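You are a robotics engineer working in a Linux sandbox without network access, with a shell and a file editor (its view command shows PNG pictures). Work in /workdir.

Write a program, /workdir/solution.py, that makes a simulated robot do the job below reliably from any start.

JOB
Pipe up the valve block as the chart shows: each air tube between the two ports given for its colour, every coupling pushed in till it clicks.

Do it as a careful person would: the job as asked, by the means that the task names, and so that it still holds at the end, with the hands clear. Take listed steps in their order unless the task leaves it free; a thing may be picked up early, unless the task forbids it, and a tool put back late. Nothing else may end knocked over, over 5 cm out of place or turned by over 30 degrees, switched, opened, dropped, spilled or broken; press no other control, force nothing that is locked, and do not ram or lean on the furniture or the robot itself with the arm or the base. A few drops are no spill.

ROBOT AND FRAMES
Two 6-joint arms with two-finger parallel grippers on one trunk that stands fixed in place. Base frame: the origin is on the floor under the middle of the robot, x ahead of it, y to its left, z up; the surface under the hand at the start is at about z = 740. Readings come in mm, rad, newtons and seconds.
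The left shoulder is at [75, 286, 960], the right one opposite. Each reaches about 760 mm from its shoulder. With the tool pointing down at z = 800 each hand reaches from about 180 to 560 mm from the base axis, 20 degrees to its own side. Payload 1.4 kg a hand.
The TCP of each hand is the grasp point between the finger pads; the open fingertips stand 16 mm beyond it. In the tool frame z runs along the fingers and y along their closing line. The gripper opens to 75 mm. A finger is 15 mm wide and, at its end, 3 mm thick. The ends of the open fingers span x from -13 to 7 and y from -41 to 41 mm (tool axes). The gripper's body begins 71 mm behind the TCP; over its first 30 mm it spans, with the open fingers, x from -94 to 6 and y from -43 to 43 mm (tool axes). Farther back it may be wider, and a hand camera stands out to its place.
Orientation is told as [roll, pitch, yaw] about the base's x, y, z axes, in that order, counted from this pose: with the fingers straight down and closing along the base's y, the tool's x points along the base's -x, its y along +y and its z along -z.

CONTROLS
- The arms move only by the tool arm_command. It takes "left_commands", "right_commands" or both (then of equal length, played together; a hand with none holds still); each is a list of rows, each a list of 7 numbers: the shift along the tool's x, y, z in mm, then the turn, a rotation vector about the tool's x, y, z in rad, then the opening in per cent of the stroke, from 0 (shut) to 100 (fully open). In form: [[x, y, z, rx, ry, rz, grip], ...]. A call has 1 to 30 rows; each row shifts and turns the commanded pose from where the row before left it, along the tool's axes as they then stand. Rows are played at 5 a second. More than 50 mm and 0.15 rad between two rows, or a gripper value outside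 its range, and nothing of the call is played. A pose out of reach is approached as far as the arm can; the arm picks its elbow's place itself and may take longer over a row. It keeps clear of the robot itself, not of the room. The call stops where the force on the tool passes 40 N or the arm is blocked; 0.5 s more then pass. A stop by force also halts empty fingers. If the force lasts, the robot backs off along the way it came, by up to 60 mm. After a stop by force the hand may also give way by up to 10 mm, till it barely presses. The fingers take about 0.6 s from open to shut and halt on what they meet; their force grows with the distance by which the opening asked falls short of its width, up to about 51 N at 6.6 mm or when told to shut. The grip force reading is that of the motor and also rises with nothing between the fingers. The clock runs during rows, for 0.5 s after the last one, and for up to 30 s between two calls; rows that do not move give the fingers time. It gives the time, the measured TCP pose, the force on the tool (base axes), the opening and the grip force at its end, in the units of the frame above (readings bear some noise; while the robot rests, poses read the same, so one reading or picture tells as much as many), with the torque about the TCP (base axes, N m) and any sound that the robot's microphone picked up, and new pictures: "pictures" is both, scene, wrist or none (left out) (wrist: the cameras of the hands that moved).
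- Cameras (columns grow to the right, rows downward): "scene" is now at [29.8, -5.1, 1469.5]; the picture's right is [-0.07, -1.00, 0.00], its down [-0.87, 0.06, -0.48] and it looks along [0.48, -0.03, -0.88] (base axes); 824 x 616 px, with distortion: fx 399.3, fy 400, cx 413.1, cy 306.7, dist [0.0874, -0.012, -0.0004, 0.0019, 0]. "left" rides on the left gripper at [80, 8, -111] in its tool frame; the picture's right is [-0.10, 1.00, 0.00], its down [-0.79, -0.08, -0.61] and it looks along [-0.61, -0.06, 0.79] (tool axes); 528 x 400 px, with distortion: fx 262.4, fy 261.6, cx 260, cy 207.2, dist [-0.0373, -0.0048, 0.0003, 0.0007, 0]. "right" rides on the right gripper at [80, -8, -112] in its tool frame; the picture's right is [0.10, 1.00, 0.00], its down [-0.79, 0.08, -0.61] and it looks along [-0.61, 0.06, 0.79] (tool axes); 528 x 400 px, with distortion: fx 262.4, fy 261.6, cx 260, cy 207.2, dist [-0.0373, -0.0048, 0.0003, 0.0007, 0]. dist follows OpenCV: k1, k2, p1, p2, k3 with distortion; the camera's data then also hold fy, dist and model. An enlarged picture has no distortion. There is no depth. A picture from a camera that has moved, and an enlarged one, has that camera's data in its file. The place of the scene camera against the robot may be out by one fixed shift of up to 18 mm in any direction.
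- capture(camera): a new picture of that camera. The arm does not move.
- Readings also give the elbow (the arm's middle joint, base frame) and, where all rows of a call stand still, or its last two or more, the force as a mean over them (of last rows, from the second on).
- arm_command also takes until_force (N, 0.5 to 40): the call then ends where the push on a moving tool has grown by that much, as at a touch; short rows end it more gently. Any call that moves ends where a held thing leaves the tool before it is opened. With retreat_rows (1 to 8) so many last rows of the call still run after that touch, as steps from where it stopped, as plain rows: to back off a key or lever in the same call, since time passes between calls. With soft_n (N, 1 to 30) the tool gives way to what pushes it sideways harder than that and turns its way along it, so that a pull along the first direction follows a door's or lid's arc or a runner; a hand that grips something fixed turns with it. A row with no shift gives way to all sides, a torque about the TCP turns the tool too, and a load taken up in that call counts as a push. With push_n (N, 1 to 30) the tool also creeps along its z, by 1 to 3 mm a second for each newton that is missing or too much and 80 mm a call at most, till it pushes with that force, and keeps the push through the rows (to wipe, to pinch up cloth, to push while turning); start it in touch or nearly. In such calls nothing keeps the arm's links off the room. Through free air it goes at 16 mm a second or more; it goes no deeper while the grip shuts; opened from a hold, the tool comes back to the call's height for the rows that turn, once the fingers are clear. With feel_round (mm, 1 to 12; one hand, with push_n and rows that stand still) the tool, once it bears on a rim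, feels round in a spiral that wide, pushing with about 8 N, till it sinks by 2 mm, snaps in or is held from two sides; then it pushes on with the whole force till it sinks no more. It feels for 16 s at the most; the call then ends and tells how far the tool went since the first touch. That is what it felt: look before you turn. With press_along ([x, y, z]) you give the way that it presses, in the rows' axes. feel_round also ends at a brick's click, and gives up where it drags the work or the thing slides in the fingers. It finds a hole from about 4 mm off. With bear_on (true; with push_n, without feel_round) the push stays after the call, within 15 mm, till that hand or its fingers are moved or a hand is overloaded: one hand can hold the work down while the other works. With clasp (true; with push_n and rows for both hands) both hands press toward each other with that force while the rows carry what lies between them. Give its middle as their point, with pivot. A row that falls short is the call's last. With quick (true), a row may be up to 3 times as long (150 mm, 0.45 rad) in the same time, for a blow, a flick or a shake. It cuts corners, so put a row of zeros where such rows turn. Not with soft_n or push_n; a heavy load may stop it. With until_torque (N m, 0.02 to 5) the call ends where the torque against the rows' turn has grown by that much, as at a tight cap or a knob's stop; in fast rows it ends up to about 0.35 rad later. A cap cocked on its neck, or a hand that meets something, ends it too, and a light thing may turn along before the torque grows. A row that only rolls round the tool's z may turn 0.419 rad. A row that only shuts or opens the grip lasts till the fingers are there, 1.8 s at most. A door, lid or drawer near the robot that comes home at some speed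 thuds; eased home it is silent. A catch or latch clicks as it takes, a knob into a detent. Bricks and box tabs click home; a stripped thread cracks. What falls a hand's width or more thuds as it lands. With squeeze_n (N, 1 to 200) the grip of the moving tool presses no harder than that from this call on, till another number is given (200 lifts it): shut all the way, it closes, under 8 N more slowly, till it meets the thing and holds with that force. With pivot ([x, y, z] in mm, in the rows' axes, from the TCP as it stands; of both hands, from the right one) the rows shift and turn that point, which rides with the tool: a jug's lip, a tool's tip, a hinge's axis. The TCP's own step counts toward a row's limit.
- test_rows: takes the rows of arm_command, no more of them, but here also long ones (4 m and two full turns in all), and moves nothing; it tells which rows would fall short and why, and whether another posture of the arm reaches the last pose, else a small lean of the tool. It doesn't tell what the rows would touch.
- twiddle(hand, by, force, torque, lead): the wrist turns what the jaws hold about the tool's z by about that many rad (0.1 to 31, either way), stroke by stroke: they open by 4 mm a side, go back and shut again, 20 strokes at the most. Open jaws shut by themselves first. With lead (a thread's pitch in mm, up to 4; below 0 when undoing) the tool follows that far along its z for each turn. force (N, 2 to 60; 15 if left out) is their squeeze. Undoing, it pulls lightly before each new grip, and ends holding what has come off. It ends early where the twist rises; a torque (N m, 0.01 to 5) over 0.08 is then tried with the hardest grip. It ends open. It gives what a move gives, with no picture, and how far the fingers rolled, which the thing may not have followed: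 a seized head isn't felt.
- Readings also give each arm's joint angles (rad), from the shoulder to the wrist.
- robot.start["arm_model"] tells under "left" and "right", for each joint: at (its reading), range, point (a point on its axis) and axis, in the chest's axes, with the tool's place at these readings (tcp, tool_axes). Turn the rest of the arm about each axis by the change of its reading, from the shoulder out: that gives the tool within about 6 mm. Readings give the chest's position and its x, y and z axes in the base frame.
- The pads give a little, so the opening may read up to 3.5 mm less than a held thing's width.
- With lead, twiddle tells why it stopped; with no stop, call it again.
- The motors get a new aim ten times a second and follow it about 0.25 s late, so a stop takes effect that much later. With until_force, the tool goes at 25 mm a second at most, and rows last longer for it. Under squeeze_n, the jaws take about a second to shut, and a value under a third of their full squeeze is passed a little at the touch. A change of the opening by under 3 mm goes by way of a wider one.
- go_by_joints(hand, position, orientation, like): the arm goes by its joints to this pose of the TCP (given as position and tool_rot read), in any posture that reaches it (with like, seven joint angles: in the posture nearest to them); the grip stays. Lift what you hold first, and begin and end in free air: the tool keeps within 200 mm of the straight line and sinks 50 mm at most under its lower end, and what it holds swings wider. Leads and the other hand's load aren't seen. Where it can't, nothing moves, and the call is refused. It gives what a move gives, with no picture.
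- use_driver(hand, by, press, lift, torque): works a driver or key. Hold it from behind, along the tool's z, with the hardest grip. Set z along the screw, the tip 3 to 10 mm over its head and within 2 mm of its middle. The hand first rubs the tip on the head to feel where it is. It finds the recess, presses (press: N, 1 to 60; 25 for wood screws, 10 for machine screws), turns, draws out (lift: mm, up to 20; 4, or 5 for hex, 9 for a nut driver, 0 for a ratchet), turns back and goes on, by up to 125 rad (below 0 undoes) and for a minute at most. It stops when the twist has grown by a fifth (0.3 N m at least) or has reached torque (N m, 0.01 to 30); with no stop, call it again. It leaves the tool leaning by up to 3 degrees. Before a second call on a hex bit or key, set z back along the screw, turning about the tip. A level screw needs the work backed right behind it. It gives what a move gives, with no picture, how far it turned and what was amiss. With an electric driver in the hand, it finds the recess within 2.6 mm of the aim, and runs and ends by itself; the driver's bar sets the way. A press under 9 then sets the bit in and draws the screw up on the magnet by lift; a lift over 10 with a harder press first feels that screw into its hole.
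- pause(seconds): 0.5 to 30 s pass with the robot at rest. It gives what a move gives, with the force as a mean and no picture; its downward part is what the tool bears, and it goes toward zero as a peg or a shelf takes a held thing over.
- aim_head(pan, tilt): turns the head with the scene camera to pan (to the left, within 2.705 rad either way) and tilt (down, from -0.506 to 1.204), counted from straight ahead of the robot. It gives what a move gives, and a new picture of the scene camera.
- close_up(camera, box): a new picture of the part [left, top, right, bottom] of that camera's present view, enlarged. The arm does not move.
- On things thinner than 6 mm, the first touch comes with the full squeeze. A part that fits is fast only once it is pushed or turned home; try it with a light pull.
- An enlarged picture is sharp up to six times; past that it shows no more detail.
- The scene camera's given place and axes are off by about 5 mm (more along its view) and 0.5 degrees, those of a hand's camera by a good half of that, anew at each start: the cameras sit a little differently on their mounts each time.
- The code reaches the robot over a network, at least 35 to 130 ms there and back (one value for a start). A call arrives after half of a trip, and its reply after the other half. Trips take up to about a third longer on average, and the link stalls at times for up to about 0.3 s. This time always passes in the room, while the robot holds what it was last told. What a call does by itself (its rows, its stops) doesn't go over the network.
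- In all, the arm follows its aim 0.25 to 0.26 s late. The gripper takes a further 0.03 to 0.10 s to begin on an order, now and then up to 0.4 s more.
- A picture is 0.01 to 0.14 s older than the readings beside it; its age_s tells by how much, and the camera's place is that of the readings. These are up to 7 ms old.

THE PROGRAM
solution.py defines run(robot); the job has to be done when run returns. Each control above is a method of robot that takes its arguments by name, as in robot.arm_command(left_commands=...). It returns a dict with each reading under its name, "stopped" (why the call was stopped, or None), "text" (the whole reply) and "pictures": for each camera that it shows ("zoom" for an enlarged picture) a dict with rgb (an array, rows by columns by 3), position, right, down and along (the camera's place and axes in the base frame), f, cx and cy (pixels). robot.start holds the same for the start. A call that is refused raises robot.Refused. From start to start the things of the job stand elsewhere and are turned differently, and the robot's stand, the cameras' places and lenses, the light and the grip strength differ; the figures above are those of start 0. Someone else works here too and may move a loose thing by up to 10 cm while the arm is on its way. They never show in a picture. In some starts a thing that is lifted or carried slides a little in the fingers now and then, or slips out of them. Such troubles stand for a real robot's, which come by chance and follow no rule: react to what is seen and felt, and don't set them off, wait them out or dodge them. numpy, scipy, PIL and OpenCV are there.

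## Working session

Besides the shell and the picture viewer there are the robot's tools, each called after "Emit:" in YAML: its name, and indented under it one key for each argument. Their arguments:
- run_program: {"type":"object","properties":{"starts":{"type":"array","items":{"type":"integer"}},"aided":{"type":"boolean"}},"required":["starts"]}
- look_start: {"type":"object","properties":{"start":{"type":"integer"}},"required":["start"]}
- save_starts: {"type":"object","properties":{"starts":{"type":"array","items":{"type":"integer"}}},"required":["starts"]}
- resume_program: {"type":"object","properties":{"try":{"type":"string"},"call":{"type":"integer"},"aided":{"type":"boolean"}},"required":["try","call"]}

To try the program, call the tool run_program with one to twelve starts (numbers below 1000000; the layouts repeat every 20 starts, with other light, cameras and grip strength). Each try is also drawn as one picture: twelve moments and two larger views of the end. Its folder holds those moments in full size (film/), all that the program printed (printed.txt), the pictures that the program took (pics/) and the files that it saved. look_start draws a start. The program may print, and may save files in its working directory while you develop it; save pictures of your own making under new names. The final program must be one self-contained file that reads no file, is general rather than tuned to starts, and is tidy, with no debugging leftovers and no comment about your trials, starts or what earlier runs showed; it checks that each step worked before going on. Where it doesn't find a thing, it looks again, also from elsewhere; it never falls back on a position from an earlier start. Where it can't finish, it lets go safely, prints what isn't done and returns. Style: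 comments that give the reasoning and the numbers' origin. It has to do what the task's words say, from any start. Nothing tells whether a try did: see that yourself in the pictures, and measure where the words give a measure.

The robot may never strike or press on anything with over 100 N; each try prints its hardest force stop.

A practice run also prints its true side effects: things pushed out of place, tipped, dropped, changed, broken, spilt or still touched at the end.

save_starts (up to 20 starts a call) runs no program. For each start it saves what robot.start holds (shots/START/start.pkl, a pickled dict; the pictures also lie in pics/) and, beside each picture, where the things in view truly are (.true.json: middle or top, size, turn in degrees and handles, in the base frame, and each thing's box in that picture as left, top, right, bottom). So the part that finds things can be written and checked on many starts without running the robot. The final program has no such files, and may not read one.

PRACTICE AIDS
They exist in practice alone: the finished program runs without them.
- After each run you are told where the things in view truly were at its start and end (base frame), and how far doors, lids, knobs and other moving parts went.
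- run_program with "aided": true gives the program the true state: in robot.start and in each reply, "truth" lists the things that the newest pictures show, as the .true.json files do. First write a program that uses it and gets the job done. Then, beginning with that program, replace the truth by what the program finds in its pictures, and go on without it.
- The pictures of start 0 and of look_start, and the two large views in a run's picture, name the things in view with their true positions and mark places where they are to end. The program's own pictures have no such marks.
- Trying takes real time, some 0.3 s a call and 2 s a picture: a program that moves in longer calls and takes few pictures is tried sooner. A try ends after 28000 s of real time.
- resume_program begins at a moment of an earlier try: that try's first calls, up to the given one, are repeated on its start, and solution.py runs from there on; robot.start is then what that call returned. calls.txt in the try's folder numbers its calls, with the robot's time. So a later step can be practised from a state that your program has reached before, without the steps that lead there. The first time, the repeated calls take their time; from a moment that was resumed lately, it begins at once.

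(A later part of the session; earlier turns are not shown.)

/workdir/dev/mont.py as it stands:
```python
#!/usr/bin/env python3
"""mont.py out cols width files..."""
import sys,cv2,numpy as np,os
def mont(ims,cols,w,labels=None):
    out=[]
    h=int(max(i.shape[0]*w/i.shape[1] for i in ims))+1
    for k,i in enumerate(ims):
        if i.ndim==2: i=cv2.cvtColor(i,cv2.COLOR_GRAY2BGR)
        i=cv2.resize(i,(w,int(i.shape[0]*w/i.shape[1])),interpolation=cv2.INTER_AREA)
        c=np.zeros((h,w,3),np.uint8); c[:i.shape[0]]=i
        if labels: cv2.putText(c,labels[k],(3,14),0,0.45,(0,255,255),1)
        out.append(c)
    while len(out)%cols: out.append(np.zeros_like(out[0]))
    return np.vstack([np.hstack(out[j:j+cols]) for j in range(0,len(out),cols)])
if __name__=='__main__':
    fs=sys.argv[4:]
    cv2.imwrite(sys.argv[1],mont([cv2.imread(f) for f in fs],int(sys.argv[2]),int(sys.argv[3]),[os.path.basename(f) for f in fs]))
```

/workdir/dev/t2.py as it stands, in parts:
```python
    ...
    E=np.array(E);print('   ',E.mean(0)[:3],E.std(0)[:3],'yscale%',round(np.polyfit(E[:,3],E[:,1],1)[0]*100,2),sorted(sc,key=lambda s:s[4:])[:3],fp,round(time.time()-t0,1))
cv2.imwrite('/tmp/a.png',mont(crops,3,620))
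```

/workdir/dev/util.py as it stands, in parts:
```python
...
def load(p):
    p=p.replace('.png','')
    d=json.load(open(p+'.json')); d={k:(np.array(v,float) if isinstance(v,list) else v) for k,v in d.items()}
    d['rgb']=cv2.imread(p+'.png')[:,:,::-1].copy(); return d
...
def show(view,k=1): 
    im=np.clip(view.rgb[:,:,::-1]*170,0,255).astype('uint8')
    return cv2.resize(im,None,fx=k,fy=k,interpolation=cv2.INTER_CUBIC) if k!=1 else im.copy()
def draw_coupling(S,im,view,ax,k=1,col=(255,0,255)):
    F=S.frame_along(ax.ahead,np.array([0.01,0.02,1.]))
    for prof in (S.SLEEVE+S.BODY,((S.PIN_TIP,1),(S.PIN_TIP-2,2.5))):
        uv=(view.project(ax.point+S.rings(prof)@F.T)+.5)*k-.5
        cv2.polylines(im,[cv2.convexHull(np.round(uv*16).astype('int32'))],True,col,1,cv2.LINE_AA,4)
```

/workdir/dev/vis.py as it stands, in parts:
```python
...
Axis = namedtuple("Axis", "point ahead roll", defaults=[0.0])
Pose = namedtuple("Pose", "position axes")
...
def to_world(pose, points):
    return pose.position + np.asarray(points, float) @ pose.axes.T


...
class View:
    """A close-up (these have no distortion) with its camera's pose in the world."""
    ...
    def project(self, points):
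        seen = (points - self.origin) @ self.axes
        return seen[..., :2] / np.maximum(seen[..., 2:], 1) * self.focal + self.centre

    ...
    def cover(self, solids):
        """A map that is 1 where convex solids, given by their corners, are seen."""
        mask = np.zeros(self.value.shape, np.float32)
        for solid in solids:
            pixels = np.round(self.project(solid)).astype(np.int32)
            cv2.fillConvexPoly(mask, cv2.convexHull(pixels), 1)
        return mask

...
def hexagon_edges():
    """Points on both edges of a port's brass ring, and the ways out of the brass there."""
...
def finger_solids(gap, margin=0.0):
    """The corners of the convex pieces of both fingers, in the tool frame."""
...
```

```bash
            arm.press(shifted(mouth, -3), (0,))
            arm.move(shifted(mouth, -25), speed=40)
        raise Setback(f"the {colour} coupling did not click into port {PORT_NAMES[port]}")

    def withdraw(self, arm):
        """Let go, rise clear and park."""
        if arm.opening < APPROACH_GAP:
            arm.set_opening(APPROACH_GAP)
        arm.held = GRIP
        place = arm.place
        if place.point[2] < TRAVEL_Z:
            arm.move(self.within_reach(arm, shifted(place, -5, 30)), speed=60)
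        arm.move(self.overhead(arm, shifted(place, -20)), self.parking(arm), speed=220)

    def put_down(self, arm):
        place = arm.place
        depth, left, _ = self.block.local(place.point)
        goal = Axis(self.block.world((-100, left, LYING_Z + 3 - PORT_Z)), self.block.inward)
        arm.move(self.within_reach(arm, shifted(goal, up=max(place.point[2] - LYING_Z, 60))),
                 self.within_reach(arm, shifted(goal, up=40)), self.within_reach(arm, goal), speed=80)

    def plug_one_end(self, colour):
        couplings, clutter = self.survey(colour)
        plan = self.plan(colour, couplings, clutter)
        if not plan:
            raise Setback(f"no {colour} coupling can be taken")
        arm, grip, port, spot = plan
        try:
            self.pick(arm, colour, grip)
            if spot is not None:
                self.lay_free_end(arm, colour, spot, port)
            self.plug(arm, colour, port)
            print(f"{colour}: clicked into port {PORT_NAMES[port]}")
        except Setback as setback:
            print(f"{colour}: {setback}")
            if arm.opening == 0 and arm.gap > 2:
                self.put_down(arm)
        self.withdraw(arm)

    def work(self):
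        for arm in self.arms:
            arm.move(self.parking(arm), speed=200)
        self.find_fixtures()
        for arm in self.arms:
            self.calibrate(arm)
            arm.move(self.parking(arm), speed=220)
        # From the middle outward, so that there is always free table on a tube's outer side.
        for colour in sorted(self.wanted, key=lambda each: np.abs(PORT_LEFT[self.wanted[each]]).max()):
            for _ in range(4):
                if not self.plugged.issuperset(self.wanted[colour]):
                    try:
                        self.plug_one_end(colour)
                    except Setback as setback:
                        print(f"{colour}: {setback}")


def run(robot):
    Job(robot).work()
E
python - <<'E'
s=open('/workdir/src/3_arm.py').read()
s=s.replace("def learn(self, view, pairs):","def learn(self, view, pairs, along=4.0, across=0.25):").replace("unit(seen - view.origin), 4.0, 0.25))","unit(seen - view.origin), along, across))")
open('/workdir/src/3_arm.py','w').write(s)
E
cat > dev/debug.py <<'E'

# ======================= DEV ONLY
import pickle as _pk, time as _t, traceback as _tb
np.set_printoptions(precision=1,suppress=True,linewidth=200)
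_D={'n':0,'call':0,'clock':0,'log':open('log.txt','w'),'rec':[]}
def _log(*a): print(f"[{_D['call']} {_D['clock']:.0f}s]",*a,file=_D['log'],flush=True)
_print=print
def print(*a,**k):
    if 'file' not in k: _log('##',*a)
    if 'file' in k or 'clicked into' not in str(a[0]): _print(*a,**k)
def _ax(a): return f"{a.point} h{heading_of(a.ahead)/DEG:.1f} p{np.arcsin(a.ahead[2])/DEG:.1f} r{a.roll/DEG:.0f}"
class _R:
    def __init__(s,r): s._r=r;s.start=r.start;s.Refused=r.Refused
    def __getattr__(s,n):
        f=getattr(s._r,n)
        def g(**k):
            r=f(**k);_D['call']+=1;_D['clock']=r.get('clock') or _D['clock'];_D['last']=r
            if r.get('heard') or r.get('stopped'): _log('HEARD',r.get('heard'),'STOP',r.get('stopped'))
            return r
        return g
def _wrap(o,name,after=None,before=None):
    f=o[name] if isinstance(o,dict) else getattr(o,name)
    def g(*a,**k):
        b=before(*a,**k) if before else None
        r=f(*a,**k)
        if after: after(r,b,*a,**k)
        return r
    if isinstance(o,dict): o[name]=g
    else: setattr(o,name,g)
def _vinit(r,b,v,picture,origin,axes):
    v.n=_D['call'];v.im=None
    _pk.dump(dict(jpg=cv2.imencode('.png',picture['rgb'])[1],f=picture['f'],cx=picture['cx'],cy=picture['cy'],origin=origin,axes=axes),open(f'v{v.n:04d}.pkl','wb')) if False else None
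    _D['rec'].append(('view',v.n,origin,axes,picture['f'],picture['cx'],picture['cy'],np.array(picture['position'])))
_wrap(View,'__init__',_vinit)
def _fc(r,b,view,colour,guess,up,sigma,hidden=None,starts=None):
    _D['rec'].append(('coupling',view.n,colour,tuple(guess),up,tuple(r[0]),r[1]))
_wrap(globals(),'fit_coupling',_fc)
def _fp(r,b,view,guesses,frame,hidden):
    _log('  ports',[f"{(s-g)@frame}{q:.2f}" for (s,q),g in zip(r,guesses)])
    _D['rec'].append(('ports',view.n,guesses,frame,r))
_wrap(globals(),'fit_ports',_fp)
_wrap(Arm,'look',lambda r,b,a,*k:_D['rec'].append(('hand',r[0].n,a.side,tuple(a.pose),a.gap)))
def _learn(r,b,a,*k,**kw):
    s,R=a.misreading.error(*a.chain.forward(a.joints))
    _log('  learn',a.side,'moved',a.pose.position-b.position,rotvec(a.pose.axes@b.axes.T)/DEG,'err',s,rotvec(R)/DEG)
_wrap(Arm,'learn',_learn,lambda a,*k,**kw:a.pose)
_wrap(Misreading,'learn',lambda r,b,m,j,read,sl,si:_D['rec'].append(('learn',_D['call'],id(m),j,tuple(read),sl,si)))
_wrap(Arm,'locate_camera',lambda r,b,a,v:_log('mount',a.side,r,a.mount.position-b),lambda a,v:a.mount.position)
_wrap(Arm,'settle',lambda r,b,a,g,t,ahead=0,**k:_log('  settle',_D['call']-b,(shifted(a.place,ahead).point-shifted(g,ahead).point)@frame_along(g.ahead)),lambda *a,**k:_D['call'])
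_wrap(Arm,'press',lambda r,b,a,g,f:_log('  press',max(f,key=abs),'tip',_D['job'].block.local(shifted(a.place,PIN_TIP).point)-_D['job'].block.local(g.point)*[0,1,1],_ax(a.place).split(']')[1],'F',_D['last'][a.side+'_ft_force'],a.gap,r))
_wrap(Arm,'set_opening',lambda r,b,a,o:_log('  opening',o,a.gap,_ax(a.place)))
_wrap(Job,'find_fixtures',lambda r,b,j:(_D.update(job=j),_log('block',j.block.middle,heading_of(j.block.inward)/DEG,j.head_error,'chart',j.chart.middle,j.wanted)))
_wrap(Job,'survey',lambda r,b,j,c,*k:_log('survey',c,[_ax(a)+f' L{j.block.local(a.point)[:2]}' for a in r[0]]))
_wrap(Job,'plan',lambda r,b,j,*k:_log('plan',r and (r[0].side,_ax(r[1]),PORT_NAMES[r[2]],r[3] is not None and j.block.local(r[3])),f'{_t.process_time()-b:.1f}s'),lambda *a:_t.process_time())
def _share(): return [x for x in _D['rec'] if x[0]=='coupling' and x[1]==_D['call']]
_wrap(Job,'sight',lambda r,b,j,a,c,g,w:_log('  sight',_ax(r),'d',(r.point-g.point)@frame_along(g.ahead),[round(x[-1],2) for x in _share()]))
def _mh(r,b,j,a,*k):
    F=frame_along(HAND_AHEAD,HAND_UP);d=a.held.ahead@F
    _log('  held',(a.held.point-GRIP.point)@F,'yaw,pitch',d[1:]/DEG,'tip',(shifted(a.held,30).point-shifted(GRIP,30).point)@F,[round(x[-1],2) for x in _share()],a.gap)
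_wrap(Job,'measure_hold',_mh)
_run=run
def run(robot):
    try: _run(_R(robot))
    except Exception: _log(_tb.format_exc());raise
    finally:
        _pk.dump(_D['rec'],open('rec.pkl','wb'))
        _print('plugged',len(_D['job'].plugged) if 'job' in _D else None,'cpu',round(_t.process_time()))
E
cat > dev/build.sh <<'E'
cd /workdir
cat src/1_head.py src/2_vision.py src/3_arm.py src/4_job.py > dev/vis.py
cp dev/vis.py solution.py
[ "$1" = final ] || cat dev/debug.py >> solution.py
python -c "import ast;ast.parse(open('solution.py').read())"
E
sh dev/build.sh; cd /tmp; python - <<'E'
import sys,pickle,time;sys.path.insert(0,'/workdir/dev')
from util import *
import vis as S
class R: start=pickle.load(open('/workdir/shots/1/start.pkl','rb'))
j=S.Job(R)
for i in range(20):
    out=[]
    for t in truth(i):
        a=j.arms[0 if t['centre'][1]>0 else 1];ah=S.level((t['yaw']+90)*S.DEG);ax=S.Axis(np.array(t['centre'])-8*ah,ah)
        r=[int(round(r/S.DEG)) for r in S.ROLLS if a.reaches(ax._replace(roll=r),S.shifted(ax._replace(roll=r),up=60))][:1]
        if r!=[0]: out.append((t['name'][:3],t['centre'][:2],t['yaw']+90,r))
    print(i,out)
for x in (475,545):
  for y in (-52,52):
    j.block=S.Fixture((x,y,781),0,S.BLOCK_BOXES);t0=time.time()
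    print(x,y,[(lambda m:m and int(m.roll/S.DEG))(j.plan_port(j.arms[0],p)) for p in range(12)],time.time()-t0)
E
```

```text
0 []
1 [('bla', [625.0, 275.0], -74.0, [7]), ('bla', [673.0, 289.0], -74.0, [14]), ('yel', [431.0, -340.0], 93.0, []), ('yel', [481.0, -338.0], 93.0, [])]
2 [('yel', [467.0, -233.0], 107.0, []), ('yel', [515.0, -219.0], 107.0, []), ('ora', [576.0, -313.0], 89.0, [-7]), ('ora', [626.0, -314.0], 89.0, [-14])]
3 [('blu', [328.0, 186.0], 233.0, []), ('blu', [368.0, 156.0], 233.0, []), ('bla', [518.0, 219.0], 253.0, []), ('bla', [566.0, 204.0], 253.0, []), ('gre', [295.0, 283.0], 232.0, []), ('gre', [335.0, 253.0], 232.0, []), ('red', [345.0, -375.0], 96.0, []), ('red', [394.0, -370.0], 97.0, [])]
4 [('blu', [486.0, 282.0], 241.0, []), ('bla', [564.0, 323.0], 257.0, []), ('bla', [613.0, 312.0], 257.0, []), ('gre', [370.0, 341.0], 242.0, []), ('gre', [414.0, 318.0], 242.0, [])]
5 [('bla', [637.0, 288.0], -70.0, [7])]
6 [('red', [317.0, -365.0], 102.0, []), ('red', [365.0, -355.0], 102.0, [])]
7 [('red', [411.0, -363.0], 84.0, [7])]
8 [('red', [282.0, -353.0], 73.0, [7])]
9 [('blu', [315.0, 243.0], -59.0, [-7]), ('bla', [646.0, 303.0], 266.0, [21]), ('bla', [696.0, 300.0], 266.0, [])]
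10 [('blu', [426.0, 282.0], 246.0, []), ('blu', [471.0, 261.0], 246.0, []), ('bla', [527.0, 412.0], 243.0, []), ('bla', [572.0, 390.0], 243.0, []), ('yel', [428.0, -259.0], 109.0, []), ('yel', [476.0, -243.0], 109.0, []), ('gre', [403.0, 408.0], -81.0, []), ('gre', [452.0, 416.0], -81.0, [])]
11 [('gre', [352.0, 258.0], 252.0, []), ('gre', [400.0, 242.0], 252.0, []), ('red', [347.0, -338.0], 110.0, []), ('red', [394.0, -320.0], 110.0, []), ('ora', [542.0, -263.0], 98.0, [-7])]
12 [('gre', [337.0, 294.0], 244.0, []), ('gre', [382.0, 272.0], 244.0, []), ('red', [345.0, -390.0], 92.0, []), ('red', [395.0, -388.0], 91.0, [])]
13 [('blu', [427.0, 237.0], 250.0, []), ('blu', [474.0, 220.0], 250.0, []), ('bla', [601.0, 251.0], -88.0, [7]), ('bla', [651.0, 253.0], -88.0, [21]), ('gre', [312.0, 296.0], 251.0, []), ('gre', [359.0, 280.0], 251.0, [])]
14 [('bla', [556.0, 356.0], 261.0, []), ('bla', [605.0, 349.0], 261.0, [])]
15 [('bla', [525.0, 351.0], -90.0, []), ('bla', [575.0, 351.0], 270.0, []), ('gre', [324.0, 342.0], 257.0, []), ('gre', [373.0, 330.0], 257.0, [])]
16 [('yel', [368.0, -218.0], 117.0, []), ('yel', [412.0, -195.0], 117.0, []), ('red', [364.0, -317.0], 94.0, [21]), ('red', [414.0, -313.0], 94.0, [14])]
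17 [('bla', [596.0, 324.0], 253.0, []), ('bla', [644.0, 309.0], 253.0, []), ('gre', [378.0, 289.0], 255.0, []), ('gre', [422.0, 277.0], 253.0, []), ('red', [382.0, -311.0], 100.0, []), ('red', [431.0, -302.0], 100.0, [])]
18 [('blu', [425.0, 180.0], 232.0, []), ('blu', [465.0, 149.0], 232.0, []), ('red', [349.0, -325.0], 116.0, []), ('red', [395.0, -307.0], 117.0, [])]
19 [('bla', [564.0, 287.0], 266.0, [7]), ('yel', [419.0, -320.0], 98.0, []), ('yel', [468.0, -313.0], 98.0, []), ('gre', [364.0, 333.0], 269.0, [-21]), ('gre', [414.0, 331.0], 269.0, [-14]), ('red', [310.0, -271.0], 54.0, [14])]
475 -52 [0, 0, 0, 0, 0, 0, 0, 0, 0, -7, None, None] 0.1400766372680664
475 52 [0, 0, 0, 0, 0, 0, 0, 0, 0, 0, 0, -7] 0.06636810302734375
545 -52 [0, 0, 0, 0, 0, 0, 0, 0, -14, None, None, None] 0.19030523300170898
545 52 [0, 0, 0, 0, 0, 0, 0, 0, 0, 0, -7, None] 0.1018521785736084
```

Emit:
run_program:
  starts: [0]

```text
start 0: the program ran to its end; ended at 1043 s after 921 calls; force stops 0; side effects: none; picture: runs/015_start0/film.png
truly, at the start (base frame, mm): blue air tube middle [371.0, 210.0, 743.0]; blue coupling middle [306.0, 143.0, 747.0], turned 151.0 degrees; blue coupling middle [349.0, 118.0, 747.0], turned 151.0 degrees; black air tube middle [530.0, 374.0, 743.0]; black coupling middle [533.0, 280.0, 747.0], turned -162.0 degrees; black coupling middle [581.0, 296.0, 747.0], turned -162.0 degrees; yellow air tube middle [396.0, -322.0, 743.0]; yellow coupling middle [350.0, -237.0, 747.0], turned 3.0 degrees; yellow coupling middle [400.0, -234.0, 747.0], turned 3.0 degrees; green air tube middle [303.0, 332.0, 743.0]; green coupling middle [295.0, 238.0, 747.0], turned -169.0 degrees; green coupling middle [344.0, 247.0, 747.0], turned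 -169.0 degrees; red air tube middle [298.0, -394.0, 743.0]; red coupling middle [317.0, -302.0, 747.0], turned -27.0 degrees; red coupling middle [362.0, -324.0, 747.0], turned -27.0 degrees; orange air tube middle [453.0, -406.0, 743.0]
truly, at the end (base frame, mm): blue air tube middle [386.0, 92.0, 763.0]; blue coupling middle [473.0, 49.0, 782.0], turned -90.0 degrees; blue coupling middle [473.0, 136.0, 782.0], turned -90.0 degrees; black air tube middle [364.0, 70.0, 756.0]; black coupling middle [473.0, 11.0, 782.0], turned -91.0 degrees; black coupling middle [404.0, 178.0, 748.0], turned -66.0 degrees; yellow air tube middle [398.0, -102.0, 763.0]; yellow coupling middle [473.0, -182.0, 782.0], turned -91.0 degrees; yellow coupling middle [473.0, -28.0, 782.0], turned 63.0 degrees; green air tube middle [369.0, 113.0, 753.0]; green coupling middle [367.0, 15.0, 747.0], turned -158.0 degrees; green coupling middle [473.0, 90.0, 782.0], turned -91.0 degrees; red air tube middle [392.0, -184.0, 770.0]; red coupling middle [473.0, -103.0, 782.0], turned -90.0 degrees; red coupling middle [472.0, -266.0, 781.0], turned -89.0 degrees; orange air tube middle [363.0, -222.0, 757.0]
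green: the green coupling is not where it was seen
green: the green coupling is not where it was seen
green: the green coupling is not where it was seen
yellow: out of the right arm's reach
blue: out of the left arm's reach
orange: the orange coupling did not click into port 6
orange: the orange coupling did not click into port 6
orange: the orange coupling did not click into port 6
black: the black coupling did not click into port A
black: the black coupling did not click into port A
black: something is in the left hand's way
red: the red coupling did not click into port F
red: the red coupling did not click into port F
plugged 9 cpu 44
```

View /workdir/runs/015_start0/film.png

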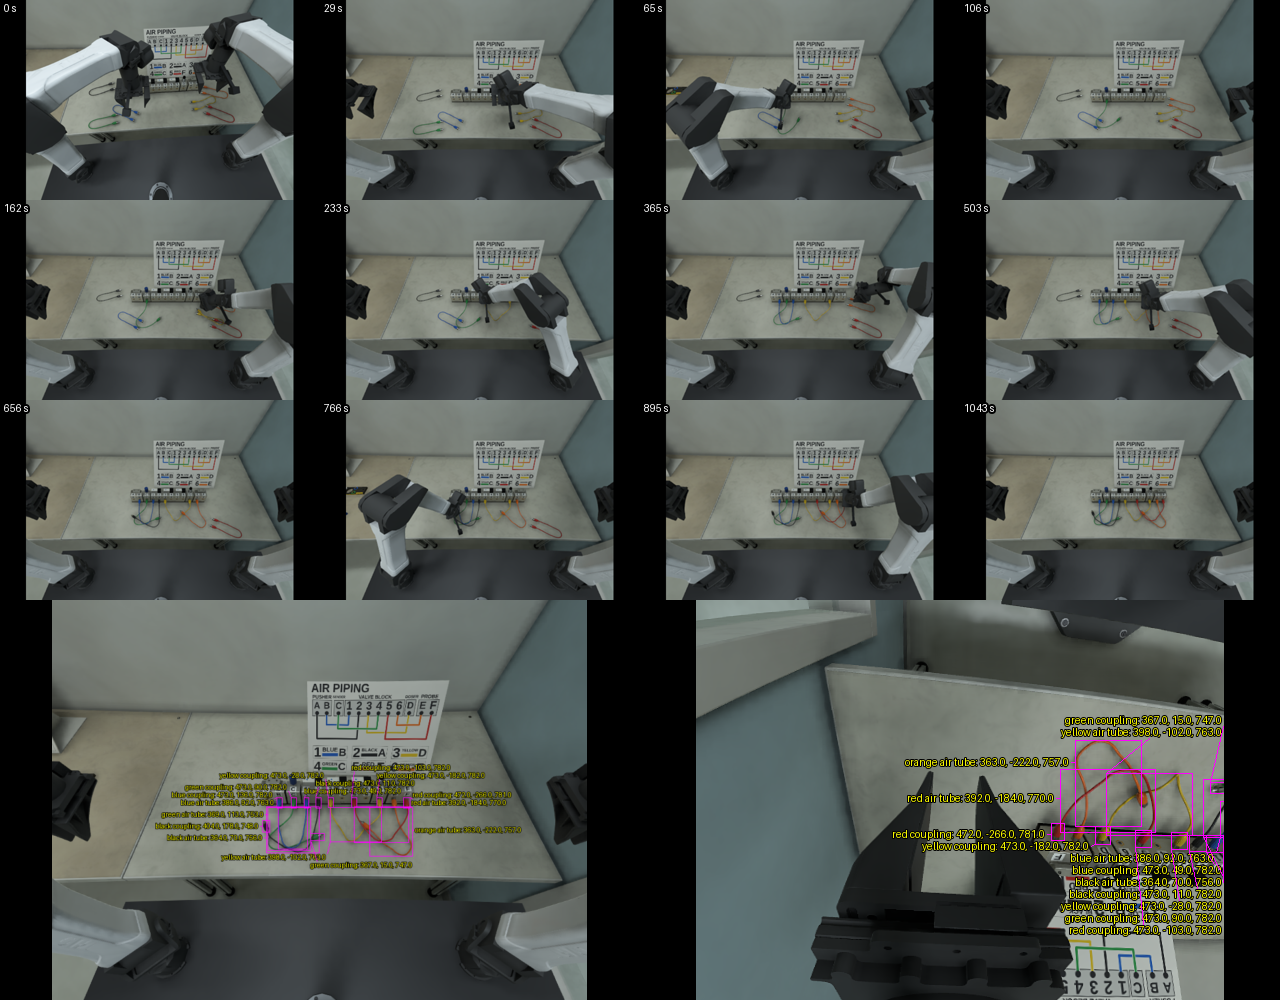

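```bash
cd /workdir; head -95 runs/015_start0/log.txt | cut -c1-190; ls runs/015_start0/pics | wc -l; ls runs/015_start0/pics | grep png | head -30 | tr '\n' ' '; ls runs/015_start0/pics | tail -2; du -sh runs/015_start0; df -h . | tail -1
```

```text
[6 7s] block [488.9 -50.  781. ] 0.11461931680474857 [0.  0.  7.4] chart [ 719.  -168.2  923.4] {'black': [0, 4], 'blue': [1, 3], 'green': [2, 6], 'yellow': [5, 9], 'red': [7, 11], 'orange':
[12 11s] mount left True [-3.7 -0.4  1.6]
[14 14s]   learn left moved [ 4.1  6.2 -8.8] [ 1.8 -0.2  2. ] err [ 4.1  6.2 -8.8] [ 1.8 -0.2  2. ]
[16 16s]   learn left moved [-1.2 -2.4 -0.2] [-0.3  0.7 -0. ] err [  0.1   2.4 -10.8] [1.3 1.7 2.2]
[18 19s]   learn left moved [0.2 0.2 1.6] [ 0.3 -0.1  0.2] err [ 6.1  6.8 -5.6] [ 2.  -0.3  1.8]
[25 26s] mount right True [ 0.9  0.1 -1.6]
[27 29s]   learn right moved [-0.5 -8.9 -2.9] [-1.1  0.9  3.4] err [-0.5 -8.9 -2.9] [-1.1  0.9  3.4]
[29 30s]   learn right moved [-0.6  1.7  0.6] [ 0.1  0.4 -0.2] err [ 2.  -5.4 -1.5] [-0.6  0.2  3.3]
[31 33s]   learn right moved [ 2.8  0.7 -1.3] [ 0.1 -0.2  0.1] err [-0.3 -8.7 -4. ] [-1.   1.8  2.9]
[33 37s] survey green ['[296.8 241.6 747. ] h-80.0 p0.6 r0 L[-191.5  292. ]', '[345.6 250.8 747. ] h-79.8 p0.6 r0 L[-142.7  301.1]']
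[33 37s] plan ('left', '[345.6 250.8 747. ] h-79.8 p0.6 r0', 'C', array([-100.,    6.,  -34.])) 0.7s
[35 42s]   sight [335.3 252.2 742.5] h-79.0 p-4.0 r0 d [-3.3 -9.9 -4.5] [np.float64(0.02), np.float64(0.74)]
[37 44s]   settle 2 [ 0.8 -1.2 -0.3]
[38 44s]   sight [333.6 254.5 744.1] h-79.3 p-2.7 r0 d [-2.7 -1.3  1.4] [np.float64(0.58), np.float64(0.59)]
[41 46s]   settle 3 [-0.8 -0.5  0.3]
[43 48s]   opening 0.0 12.5 [333.5 254.1 744.5] h-79.4 p-2.3 r-0
[45 50s]   held [-0.5  0.3 -0.9] yaw,pitch [0.2 1.1] tip [-0.5  0.3 -0.4] [np.float64(0.65)] 12.5
[50 65s]   held [-1.   0.  -0.6] yaw,pitch [-0.5 -6.4] tip [-1.1 -0.2 -4. ] [np.float64(0.47)] 12.5
[50 65s]   ports ['[1.4 3.7 0.1]1.00', '[ 2.1  3.1 -0.2]1.00', '[0.5 2.1 0.6]0.44', '[ 2.5  1.3 -0.4]1.00', '[ 2.8  0.5 -0.6]1.00']
[50 65s]   learn left moved [ 2.  -1.4 -1.2] [-0.2  0.2 -0.4] err [ 3.6  3.8 -9.2] [1.5 1.1 1.9]
[53 68s]   settle 2 [-0.  -0.6  0.1]
[54 68s]   held [ 0.1  0.2 -1.2] yaw,pitch [-0.2  1.4] tip [ 0.1  0.2 -0.5] [np.float64(0.54)] 12.5
[54 68s]   ports ['[ 2.1  0.9 -0.1]1.00', '[ 0.4 -0.  -0. ]0.38', '[ 1.8 -0.9 -0.2]0.74']
[54 68s]   learn left moved [ 1.5 -0.1 -0.1] [-0.   0.2  0.1] err [ 5.4  3.8 -9.4] [1.2 1.4 2. ]
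[56 70s]   settle 2 [ 0.7 -0.3  0.6]
[57 70s]   held [ 0.6  0.2 -1.5] yaw,pitch [-0.2  1.4] tip [ 0.6  0.1 -0.8] [np.float64(0.62)] 12.5
[57 70s]   ports ['[ 3.4  2.6 -2.3]1.00', '[ 1.6  1.8 -2. ]0.38', '[ 3.4  0.9 -2.3]0.64']
[57 70s]   learn left moved [-0.1 -1.7  1.6] [-0.   0.1 -0.1] err [ 4.3  2.1 -7.7] [1.3 1.5 1.9]
[68 78s]   settle 11 [0.5 0.2 0.2]
[70 81s]   press 6 tip [4.5 1.4 2. ]  h0.2 p-0.1 r0 F [-6.1, 1.4, -1.4] 12.5 
[71 83s] HEARD snap STOP None
[71 83s]   press 22 tip [9.  0.2 1.2]  h0.3 p0.2 r0 F [0.4, -0.7, 1.3] 12.5 snap
[72 85s]   press -6 tip [ 5.5 -3.6 -0.6]  h-0.4 p-0.5 r0 F [5.4, -1.1, 0.1] 12.5 
[73 86s]   press -3 tip [ 8.7 -0.4  1. ]  h-0.1 p0.1 r0 F [-3.5, 1.9, 1.6] 12.5 
[73 86s] ## green: clicked into port C
[74 87s]   opening 26.0 26.4 [467.9  86.7 782.1] h0.2 p0.2 r0
[77 93s] survey green ['[360.   12.9 747. ] h-46.3 p-0.1 r0 L[-128.7   63.2]']
[77 93s] plan ('left', '[360.   12.9 747. ] h-46.3 p-0.1 r0', '4', False) 0.0s
[79 98s]   sight [358.3   6.8 747.1] h-45.6 p-2.2 r0 d [ 3.2 -5.5  0.1] [np.float64(0.17), np.float64(0.75)]
[81 100s]   settle 2 [ 1.6 -0.3  1.3]
[82 100s] ## green: the green coupling is not where it was seen
[85 106s] survey green ['[360.1  12.9 747. ] h-46.3 p-0.1 r0 L[-128.6   63.2]']
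[85 106s] plan ('left', '[360.1  12.9 747. ] h-46.3 p-0.1 r0', '4', False) 0.0s
[87 112s]   sight [358.4   6.7 747.3] h-45.7 p-2.0 r0 d [ 3.2 -5.5  0.3] [np.float64(0.14), np.float64(0.75)]
[88 113s]   settle 1 [0.2 1.1 1.4]
[89 113s] ## green: the green coupling is not where it was seen
[92 120s] survey green ['[360.1  12.9 747. ] h-46.2 p-0.1 r0 L[-128.7   63.2]']
[92 120s] plan ('left', '[360.1  12.9 747. ] h-46.2 p-0.1 r0', '4', False) 0.0s
[94 125s]   sight [358.1   6.7 747.3] h-45.7 p-1.9 r0 d [ 3.1 -5.7  0.3] [np.float64(0.07), np.float64(0.75)]
[95 127s]   settle 1 [ 0.8 -0.3  1.6]
[96 127s] ## green: the green coupling is not where it was seen
[99 133s] survey yellow ['[ 354.4 -248.4  747. ] h94.2 p0.3 r0 L[-134.9 -198.1]', '[ 404.3 -245.8  747. ] h93.5 p0.1 r0 L[ -85.  -195.6]']
[99 133s] plan ('right', '[ 354.4 -248.4  747. ] h94.2 p0.3 r0', '3', array([-100., -111.,  -34.])) 0.8s
[101 138s]   sight [ 351.7 -249.2  747.4] h94.4 p-4.2 r0 d [-0.6  2.8  0.4] [np.float64(0.85), np.float64(0.84)]
[103 141s]   settle 2 [-0.2  1.8 -0.4]
[104 141s]   sight [ 351.4 -248.6  745.9] h94.0 p-2.7 r0 d [ 0.8  0.3 -1.5] [np.float64(0.78), np.float64(0.78)]
[105 142s]   settle 1 [ 0.   0.5 -0.4]
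[107 144s]   opening 0.0 12.5 [ 351.8 -248.3  745. ] h94.3 p-3.0 r0
[109 145s]   held [-0.2 -0.2 -0. ] yaw,pitch [-0.3  1.9] tip [-0.2 -0.3  1. ] [np.float64(0.89)] 12.5
[109 145s] ## yellow: out of the right arm's reach
[111 153s]   opening 26.0 26.4 [ 397.6 -247.7  756.4] h-0.2 p1.8 r-0
[114 158s] survey yellow ['[ 398.6 -245.2  747. ] h70.5 p-0.1 r0 L[ -90.6 -195. ]', '[ 417.9 -247.7  747. ] h35.1 p-0.2 r0 L[ -71.4 -197.5]']
[114 158s] plan ('right', '[ 417.9 -247.7  747. ] h35.1 p-0.2 r0', 'D', array([-100.,   -6.,  -34.])) 0.8s
[116 162s]   sight [ 414.9 -248.   750. ] h32.6 p-10.3 r0 d [-2.6  1.5  3. ] [np.float64(0.78), np.float64(0.79), np.float64(0.63)]
[117 164s]   settle 1 [-0.5  0.7 -0.2]
[118 164s]   sight [ 413.6 -247.7  748.9] h31.9 p-9.7 r0 d [-0.7  1.  -1.3] [np.float64(0.78), np.float64(0.79)]
[122 167s]   settle 4 [ 1.4 -0.2  0.1]
[124 169s]   opening 0.0 12.2 [ 414.5 -247.3  749.5] h32.0 p-9.6 r-0
[126 171s]   held [-0.4 -0.3 -3.5] yaw,pitch [-0.1  4.3] tip [-0.5 -0.3 -1.2] [np.float64(0.91)] 12.2
[131 183s]   held [-0.4 -0.3 -4.2] yaw,pitch [-0.1 -2.5] tip [-0.4 -0.4 -5.5] [np.float64(0.68)] 12.2
[131 183s]   ports ['[ 4.2 -0.  -2.9]1.00', '[ 4.7 -0.6 -3.1]1.00', '[-0.  -1.5 -1. ]0.00', '[ 4.  -2.1 -2.7]1.00', '[ 3.8 -2.5 -2.5]1.00']
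[131 183s]   learn right moved [-0.7  1.4  1.3] [ 0.   0.1 -0. ] err [ 0.6 -5.6 -1.8] [-0.6  0.9  3.3]
[136 188s]   settle 4 [-0.4 -0.9 -1.2]
[137 188s]   held [-0.8 -0.3 -3.5] yaw,pitch [-0.2  4.5] tip [-0.9 -0.4 -1.1] [np.float64(0.82)] 12.2
[137 188s]   ports ['[ 4.3  1.4 -0.1]0.78', '[ 3.9  0.4 -0.1]0.57', '[ 4.  -0.5 -0.3]1.00']
[137 188s]   learn right moved [-0.5 -0.2 -0.5] [-0.1  0.  -0.1] err [ 0.6 -5.7 -2.2] [-1.1  0.9  3.2]
[139 190s]   settle 2 [-0.3  0.7  0.1]
[140 190s]   held [-1.2 -0.4 -3.4] yaw,pitch [-0.2  4.3] tip [-1.3 -0.5 -1.1] [np.float64(0.83)] 12.2
[140 190s]   ports ['[ 2.6  1.4 -2.1]0.82', '[ 3.2  0.6 -2.2]0.53', '[ 2.3 -0.3 -1.8]1.00']
[140 190s]   learn right moved [ 0.6 -0.4  1.1] [ 0.1  0.1 -0.1] err [ 1.  -5.9 -1. ] [-0.6  1.   3.2]
[144 193s]   settle 4 [ 0.6 -0.1  0.1]
[146 196s]   press 6 tip [ 2.7 -1.   1.5]  h0.1 p-0.3 r-0 F [-9.0, -0.2, 2.1] 12.2 
[147 199s] HEARD snap STOP None
[147 199s]   press 22 tip [ 5.7 -0.3  1.3]  h0.3 p-0.4 r0 F [-2.4, -0.7, 3.9] 12.2 snap
[148 200s]   press -6 tip [ 3.7  1.3 -0.1]  h0.9 p-1.2 r-0 F [3.1, 0.1, 4.5] 12.2 
[149 201s]   press -3 tip [ 6.2 -0.3  1.2]  h0.3 p-0.6 r-0 F [-3.6, -1.0, 4.4] 12.2 
[149 201s] ## yellow: clicked into port D
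[150 202s]   opening 26.0 26.1 [ 469.5 -185.1  784.5] h0.3 p0.3 r0
[153 207s] survey yellow ['[ 381.3 -116.1  747. ] h64.9 p0.1 r0 L[-107.7  -65.8]']
[153 207s] plan ('right', '[ 381.3 -116.1  747. ] h64.9 p0.1 r0', '3', False) 0.2s
[155 212s]   sight [ 378.3 -115.8  750.5] h64.5 p-4.0 r0 d [-1.   2.9  3.5] [np.float64(0.88), np.float64(0.86)]
[157 215s]   settle 2 [ 1.5 -1.4  0.3]
[158 215s]   sight [ 378.2 -113.8  748.2] h64.1 p-1.9 r0 d [ 1.9  0.9 -2.2] [np.float64(0.81), np.float64(0.84)]
[159 216s]   settle 1 [ 1.  -0.8 -0.2]
[161 218s]   opening 0.0 12.5 [ 379.9 -112.2  747.9] h64.2 p-1.6 r-0
400
000_left.png 000_right.png 000_scene.png 004_scene.png 005_scene.png 006_zoom.png 007_zoom.png 009_zoom.png 011_zoom.png 013_zoom.png 016_zoom.png 018_zoom.png 020_zoom.png 024_zoom.png 026_zoom.png 028_zoom.png 031_zoom.png 033_zoom.png 035_zoom.png 038_zoom.png 041_zoom.png 044_zoom.png 052_zoom.png 060_zoom.png 064_zoom.png 067_zoom.png 091_zoom.png 094_zoom.png 097_zoom.png 101_zoom.png 957_zoom.json
957_zoom.png
68M	runs/015_start0
/dev/vda        252G  1.7G   80G   3% /
```

```bash
cd /workdir; cat > dev/ov.py <<'E'
from util import *
import vis as S
class Run:
    def __init__(s,name):
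        s.d=sorted(glob.glob(f'/workdir/runs/{name}'))[-1];s.rec=pickle.load(open(s.d+'/rec.pkl','rb'));s.js=None
    def get(s,kind,n): return [r for r in s.rec if r[0]==kind and r[1]==n]
    def view(s,n):
        _,_,o,ax,f,cx,cy,pos,*j=s.get('view',n)[0]
        if j: rgb=cv2.imdecode(j[0],1)
        else:
            s.js=s.js or {p:json.load(open(p)) for p in glob.glob(s.d+'/pics/*zoom.json')}
            p=min(s.js,key=lambda p:abs(s.js[p]['f']-f)+abs(s.js[p]['cx']-cx)+abs(s.js[p]['cy']-cy)+np.abs(s.js[p]['position']-pos).sum()+1e-4*abs(int(os.path.basename(p).split('_')[0])-n));rgb=load(p[:-5])['rgb']
        v=S.View(dict(rgb=rgb,f=f,cx=cx,cy=cy),o,ax);v.n=n;h=s.get('hand',n);v.fingers=None
        if h: v.pose=S.Pose(*h[0][3]);v.gap=h[0][4];v.fingers=v.cover(S.to_world(v.pose,x) for x in S.finger_solids(v.gap,0.3))
        return v
    def draw(s,n,gamma=1):
        v=s.view(n);im=(255*(show(v)/255.)**gamma).astype('uint8')
        if v.fingers is not None: cv2.drawContours(im,cv2.findContours(v.fingers.astype('uint8'),0,1)[0],-1,(255,255,0))
        C=s.get('coupling',n)
        for r in C if v.fingers is None else sorted(C,key=lambda r:r[6])[-1:]: draw_coupling(S,im,v,S.Axis(*r[5]))
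        for r in s.get('ports',n):
            for p,q in r[4]:
                for u in v.project(p+S.hexagon_edges()[0][::3]@r[3].T): cv2.circle(im,tuple(np.round(u).astype(int)),1,(0,0,255),-1)
        for r in s.get('marks',n):
            for u in v.project(r[2]): cv2.circle(im,tuple(np.round(u).astype(int)),2,(255,0,255),-1)
        cv2.putText(im,str(n),(5,25),0,.8,(0,255,255),2);return im
if __name__=='__main__':
    ims=[];cols,w,g=3,528,0.8
    for a in sys.argv[1:]:
        if 'start' in a: R=Run(a)
        elif a[0]=='c': cols=int(a[1:])
        elif a[0]=='w': w=int(a[1:])
        elif a[0]=='g': g=float(a[1:])
        else: ims.append(R.draw(int(a),g))
    cv2.imwrite('/tmp/a.png',mont(ims,min(cols,len(ims)),w))
E
sed -i 's/np.float64(\([0-9.]*\))/\1/g' runs/015_start0/log.txt; grep -n "##" runs/015_start0/log.txt | cut -c1-80; awk '/survey orange/{c++} c==1' runs/015_start0/log.txt | head -42 | cut -c1-160
```

```text
35:[73 86s] ## green: clicked into port C
41:[82 100s] ## green: the green coupling is not where it was seen
46:[89 113s] ## green: the green coupling is not where it was seen
51:[96 127s] ## green: the green coupling is not where it was seen
60:[109 145s] ## yellow: out of the right arm's reach
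87:[149 201s] ## yellow: clicked into port D
114:[177 235s] ## yellow: clicked into port 3
124:[193 257s] ## blue: out of the left arm's reach
151:[230 315s] ## blue: clicked into port 1
178:[263 354s] ## blue: clicked into port B
230:[338 432s] ## orange: the orange coupling did not click into port 6
257:[373 480s] ## orange: clicked into port E
309:[430 538s] ## orange: the orange coupling did not click into port 6
361:[485 593s] ## orange: the orange coupling did not click into port 6
388:[525 648s] ## black: clicked into port 2
430:[574 696s] ## black: the black coupling did not click into port A
472:[629 748s] ## black: the black coupling did not click into port A
507:[687 803s] ## black: something is in the left hand's way
534:[724 855s] ## red: clicked into port 5
586:[792 918s] ## red: the red coupling did not click into port F
638:[876 993s] ## red: the red coupling did not click into port F
665:[918 1037s] ## red: clicked into port F
[267 361s] survey orange ['[ 509.4 -342.4  747. ] h68.9 p0.0 r0 L[  20.  -292.4]', '[ 463.1 -324.3  747. ] h69.7 p0.1 r0 L[ -26.3 -274.2]']
[267 361s] plan ('right', '[ 463.1 -324.3  747. ] h69.7 p0.1 r0', '6', array([-100., -185.,  -34.])) 0.4s
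[269 365s]   sight [ 461.3 -324.7  748.2] h69.7 p-4.5 r0 d [-1.   1.6  1.2] [0.84, 0.84]
[270 367s]   settle 1 [-0.1 -0.8  0.7]
[271 367s]   sight [ 461.3 -324.1  747.3] h69.5 p-3.2 r0 d [ 0.5  0.2 -0.9] [0.8, 0.8]
[272 368s]   settle 1 [ 0.4 -0.7 -0.3]
[274 370s]   opening 0.0 12.5 [ 461.8 -323.8  747.1] h69.4 p-3.4 r-0
[276 371s]   held [-0.9 -0.2 -1.5] yaw,pitch [-0.3  2.2] tip [-1.  -0.3 -0.3] [0.9] 12.5
[281 385s]   held [-0.8 -0.2 -2.2] yaw,pitch [ 0.6 -3.2] tip [-0.9  0.1 -3.9] [0.73] 12.5
[281 385s]   ports ['[ 2.9  1.9 -3.5]1.00', '[ 3.   1.2 -3.4]1.00', '[ 0.6  0.6 -2. ]0.38', '[ 2.8 -0.6 -2.7]1.00']
[281 385s]   learn right moved [ 0.1 -0.9  1.3] [ 0.2 -0.2  0. ] err [ 1.2 -7.8 -1.9] [-1.   1.2  3.1]
[284 388s]   settle 2 [-0.4  0.5 -1. ]
[285 388s]   held [-1.1 -0.2 -1.6] yaw,pitch [0.1 2.2] tip [-1.1 -0.1 -0.4] [0.87] 12.5
[285 388s]   ports ['[ 2.4 -0.3  0.8]0.50', '[ 1.6 -0.8  0.8]0.46']
[285 388s]   learn right moved [-0.5  0.8 -0.9] [-0.2  0.1  0. ] err [ 0.7 -7.  -2.9] [-1.4  1.3  3.1]
[286 389s]   settle 1 [0.9 0.9 0.6]
[287 389s]   held [-0.9 -0.2 -1.6] yaw,pitch [0.  2.2] tip [-1.  -0.2 -0.4] [0.9] 12.5
[287 389s]   ports ['[ 2.1  0.4 -1.7]0.62', '[ 0.7 -0.2 -1.4]0.44']
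[287 389s]   learn right moved [0.2 0.2 1.2] [-0.1  0.  -0. ] err [ 0.8 -6.7 -1.6] [-1.2  1.3  3.2]
[293 394s]   settle 6 [ 0.3 -0.5 -0. ]
[295 396s]   press 6 tip [ 2.1 -1.3  1.6]  h0.3 p0.2 r0 F [-8.6, -0.6, 0.7] 12.5 
[296 397s]   press 0 tip [-0.3  1.4  0.3]  h0.5 p0.4 r0 F [-0.9, 0.1, 3.9] 12.5 
[299 399s]   held [-0.7 -0.1 -2.3] yaw,pitch [ 0.5 -2.5] tip [-0.7  0.1 -3.6] [0.72] 12.5
[299 399s]   ports ['[ 2.5  1.5 -1. ]1.00', '[ 3.6  1.2 -1.3]1.00', '[0.4 0.4 0.4]0.35', '[ 3.  -1.  -0.4]1.00']
[299 399s]   learn right moved [ 0.4 -0.7 -0.6] [0.3 0.  0. ] err [ 1.2 -7.5 -2.3] [-0.9  1.3  3.2]
[302 402s]   settle 2 [-0.2  0.1 -0.7]
[303 402s]   held [-0.9 -0.2 -1.6] yaw,pitch [-0.   3.2] tip [-0.9 -0.2  0.1] [0.85] 12.5
[303 402s]   ports ['[ 2.1 -0.3 -0.1]0.56', '[ 0.3 -0.8 -0. ]0.43']
[303 402s]   learn right moved [-0.3  0.7  0. ] [-0.2  0.   0.1] err [ 1.  -6.7 -2.3] [-1.4  1.3  3.2]
[304 404s]   settle 1 [0.5 0.4 0.5]
[305 404s]   held [-1.1 -0.2 -1.5] yaw,pitch [-0.1  3.1] tip [-1.2 -0.2  0.1] [0.89] 12.5
[305 404s]   ports ['[ 2.   0.3 -0.8]0.58', '[ 2.7 -0.1 -1. ]0.53']
[305 404s]   learn right moved [-0.5  0.2  0.4] [ 0.1 -0.  -0.1] err [ 0.5 -6.4 -1.7] [-1.   1.3  3.2]
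[309 407s]   settle 4 [ 0.4 -0.3  0.3]
[311 409s]   press 6 tip [ 1.8 -1.1  1.1]  h0.2 p-0.6 r-0 F [-7.8, -0.2, 0.0] 12.5 
[312 410s]   press 0 tip [-0.6  1.7  0.4]  h0.2 p0.3 r0 F [1.9, 0.4, 0.4] 12.5 
[315 413s]   held [-0.4 -0.2 -2.4] yaw,pitch [ 0.5 -1.4] tip [-0.4  0.1 -3.1] [0.72] 12.5
[315 413s]   ports ['[ 2.5  2.5 -1.4]1.00', '[ 2.4  1.8 -1.2]1.00', '[0.3 1.1 0. ]0.35', '[ 2.7 -0.3 -0.9]1.00']
[315 413s]   learn right moved [ 0.8 -1.  -0.6] [ 0.2 -0.1 -0.1] err [ 1.3 -7.6 -2.5] [-0.9  1.3  3.1]
[317 415s]   settle 1 [-1.3 -1.3 -0. ]
[318 415s]   held [-0.7 -0.2 -1.6] yaw,pitch [0.  5.2] tip [-0.8 -0.2  1.1] [0.84] 12.5
[318 415s]   ports ['[ 2.  -1.1 -0.3]0.54', '[ 0.5 -1.4 -0.3]0.44']
```

```bash
cd /workdir; python dev/ov.py 015_start0 82 271 276 281 285 287 45 50 57; grep "press 6\|press 2[0-9]" runs/015_start0/log.txt | cut -c1-50 | awk '{printf "%s%s", $0, (NR%3?" | ":"\n")}'; awk '/clicked into port 2/{c++} c==1' runs/015_start0/log.txt | head -24 | cut -c1-160
```

```text
[70 81s]   press 6 tip [4.5 1.4 2. ]  h0.2 p-0.1 r | [71 83s]   press 22 tip [9.  0.2 1.2]  h0.3 p0.2 r | [146 196s]   press 6 tip [ 2.7 -1.   1.5]  h0.1 p-
[147 199s]   press 22 tip [ 5.7 -0.3  1.3]  h0.3 p | [174 230s]   press 6 tip [ 2.9 -1.2  1.1]  h0.2 p- | [175 233s]   press 22 tip [ 6.  -0.4 -0.4]  h0.2 p
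[227 311s]   press 6 tip [3.4 2.4 0.9]  h0.0 p0.2  | [228 313s]   press 22 tip [6.8 0.5 0.4]  h-0.0 p-0 | [260 349s]   press 6 tip [2.7 2.5 1.5]  h-0.1 p-0.
[261 352s]   press 22 tip [ 5.4 -0.4  0. ]  h-0.3  | [295 396s]   press 6 tip [ 2.1 -1.3  1.6]  h0.3 p0 | [311 409s]   press 6 tip [ 1.8 -1.1  1.1]  h0.2 p-
[336 429s]   press 6 tip [ 1.5 -1.   1.6]  h0.1 p- | [370 475s]   press 6 tip [ 3.1 -1.1  1.4]  h0.0 p- | [371 478s]   press 22 tip [ 5.9 -0.6  0.2]  h0.3 p
[400 512s]   press 6 tip [ 2.4 -0.7  1.9]  h0.1 p- | [413 523s]   press 6 tip [ 2.  -0.5  1.3]  h0.1 p- | [428 536s]   press 6 tip [ 2.2 -1.1  1.6]  h0.5 p-
[457 569s]   press 6 tip [ 2.  -0.7  1.4]  h0.3 p- | [470 580s]   press 6 tip [-0.1 -1.8  1.1]  h0.1 p- | [483 591s]   press 6 tip [ 0.7 -0.3  2. ]  h0.3 p-
[522 644s]   press 6 tip [3.4 2.4 1.3]  h0.2 p-0.1 | [523 646s]   press 22 tip [ 7.2  0.9 -0.1]  h-0.1  | [572 694s]   press 6 tip [-0.3  1.6 -5. ]  h-0.0 p
[610 735s]   press 6 tip [-0.2  3.2 -4.6]  h0.4 p- | [665 787s]   press 6 tip [-3.3  1.7 -1.3]  h-0.2 p | [721 850s]   press 6 tip [ 3.7 -0.8  2. ]  h-0.4 p
[722 852s]   press 22 tip [8.8 0.1 0.8]  h0.0 p0.1 | [754 886s]   press 6 tip [ 1.7 -0.5  1.8]  h0.0 p- | [770 900s]   press 6 tip [ 2.1 -0.6  1.4]  h0.1 p-
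[790 916s]   press 6 tip [1.6 0.4 1. ]  h0.1 p-0.3 | [826 952s]   press 6 tip [ 0.9 -0.8  2.2]  h-0.0 p | [850 972s]   press 6 tip [-2.6 -0.1 -0.5]  h0.2 p-
[874 991s]   press 6 tip [-2.2 -1.2  0.1]  h0.1 p- | [915 1031s]   press 6 tip [ 2.6 -0.7  1.3]  h-0.0  | [916 1035s]   press 22 tip [5.4 0.5 0.4]  h0.1 p-0
[525 648s] ## black: clicked into port 2
[526 650s]   opening 26.0 26.4 [466.9   7.4 781.5] h-0.3 p-0.3 r0
[529 656s] survey black ['[377.2 158.9 747. ] h55.4 p-0.5 r0 L[-111.2  209.2]']
[529 656s] plan ('left', '[377.2 158.9 747. ] h55.4 p-0.5 r0', 'A', False) 0.1s
[531 661s]   sight [372.9 164.2 747.8] h53.6 p-6.7 r0 d [1.9 6.6 0.8] [0.22, 0.76]
[533 663s]   settle 2 [ 0.4  0.3 -1.3]
[534 663s]   sight [371.8 161.9 749.2] h54.2 p-6.5 r0 d [-2.7 -0.5  1.1] [0.74, 0.73]
[536 665s]   settle 2 [0.7 0.  0.1]
[538 667s]   opening 0.0 12.2 [372.1 161.9 749.5] h54.6 p-6.6 r-0
[540 668s]   held [-0.7  0.2 -1. ] yaw,pitch [-1.  -3.4] tip [-0.8 -0.3 -2.8] [0.84] 12.2
[542 671s]   held [-1.7  0.2 -1. ] yaw,pitch [-1.5 -7.1] tip [-2.  -0.6 -4.7] [0.8] 12.2
[542 671s]   ports ['[ 3.4  1.8 -2.7]0.89']
[542 671s]   learn left moved [-0.5 -1.3  1.7] [-0.2  0.1 -0.3] err [ 1.6  0.8 -8.4] [0.7 2.3 1.9]
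[545 675s]   settle 2 [-0.4  0.5 -1.2]
[546 675s]   held [-1.9  0.1 -1.7] yaw,pitch [ -1.7 -15.4] tip [-3.1 -0.8 -9.8] [0.76] 12.2
[546 675s]   ports ['[2.3 0.6 0.7]0.64']
[546 675s]   learn left moved [-0.4 -0.6 -0.9] [ 0.1  0.  -0. ] err [ 1.5 -0.2 -9.9] [0.6 2.4 1.9]
[548 676s]   settle 2 [1.2 0.3 0.1]
[549 676s]   held [-2.1  0.2 -1.6] yaw,pitch [ -1.9 -15.8] tip [-3.3 -0.8 -9.9] [0.8] 12.2
[549 676s]   ports ['[-1.5 -1.8  0.4]0.22']
[551 678s]   held [-1.6  0.1 -1.8] yaw,pitch [ -2.  -15.4] tip [-2.7 -0.9 -9.9] [0.84] 12.2
[551 678s]   ports ['[ 1.4 -0.6 -0.1]1.00']
[551 678s]   learn left moved [-0.2  0.5 -0.1] [0.  0.1 0. ] err [  2.7   0.3 -10.6] [0.6 2.4 1.8]
[554 681s]   settle 2 [ 0.1  0.2 -0.9]
```

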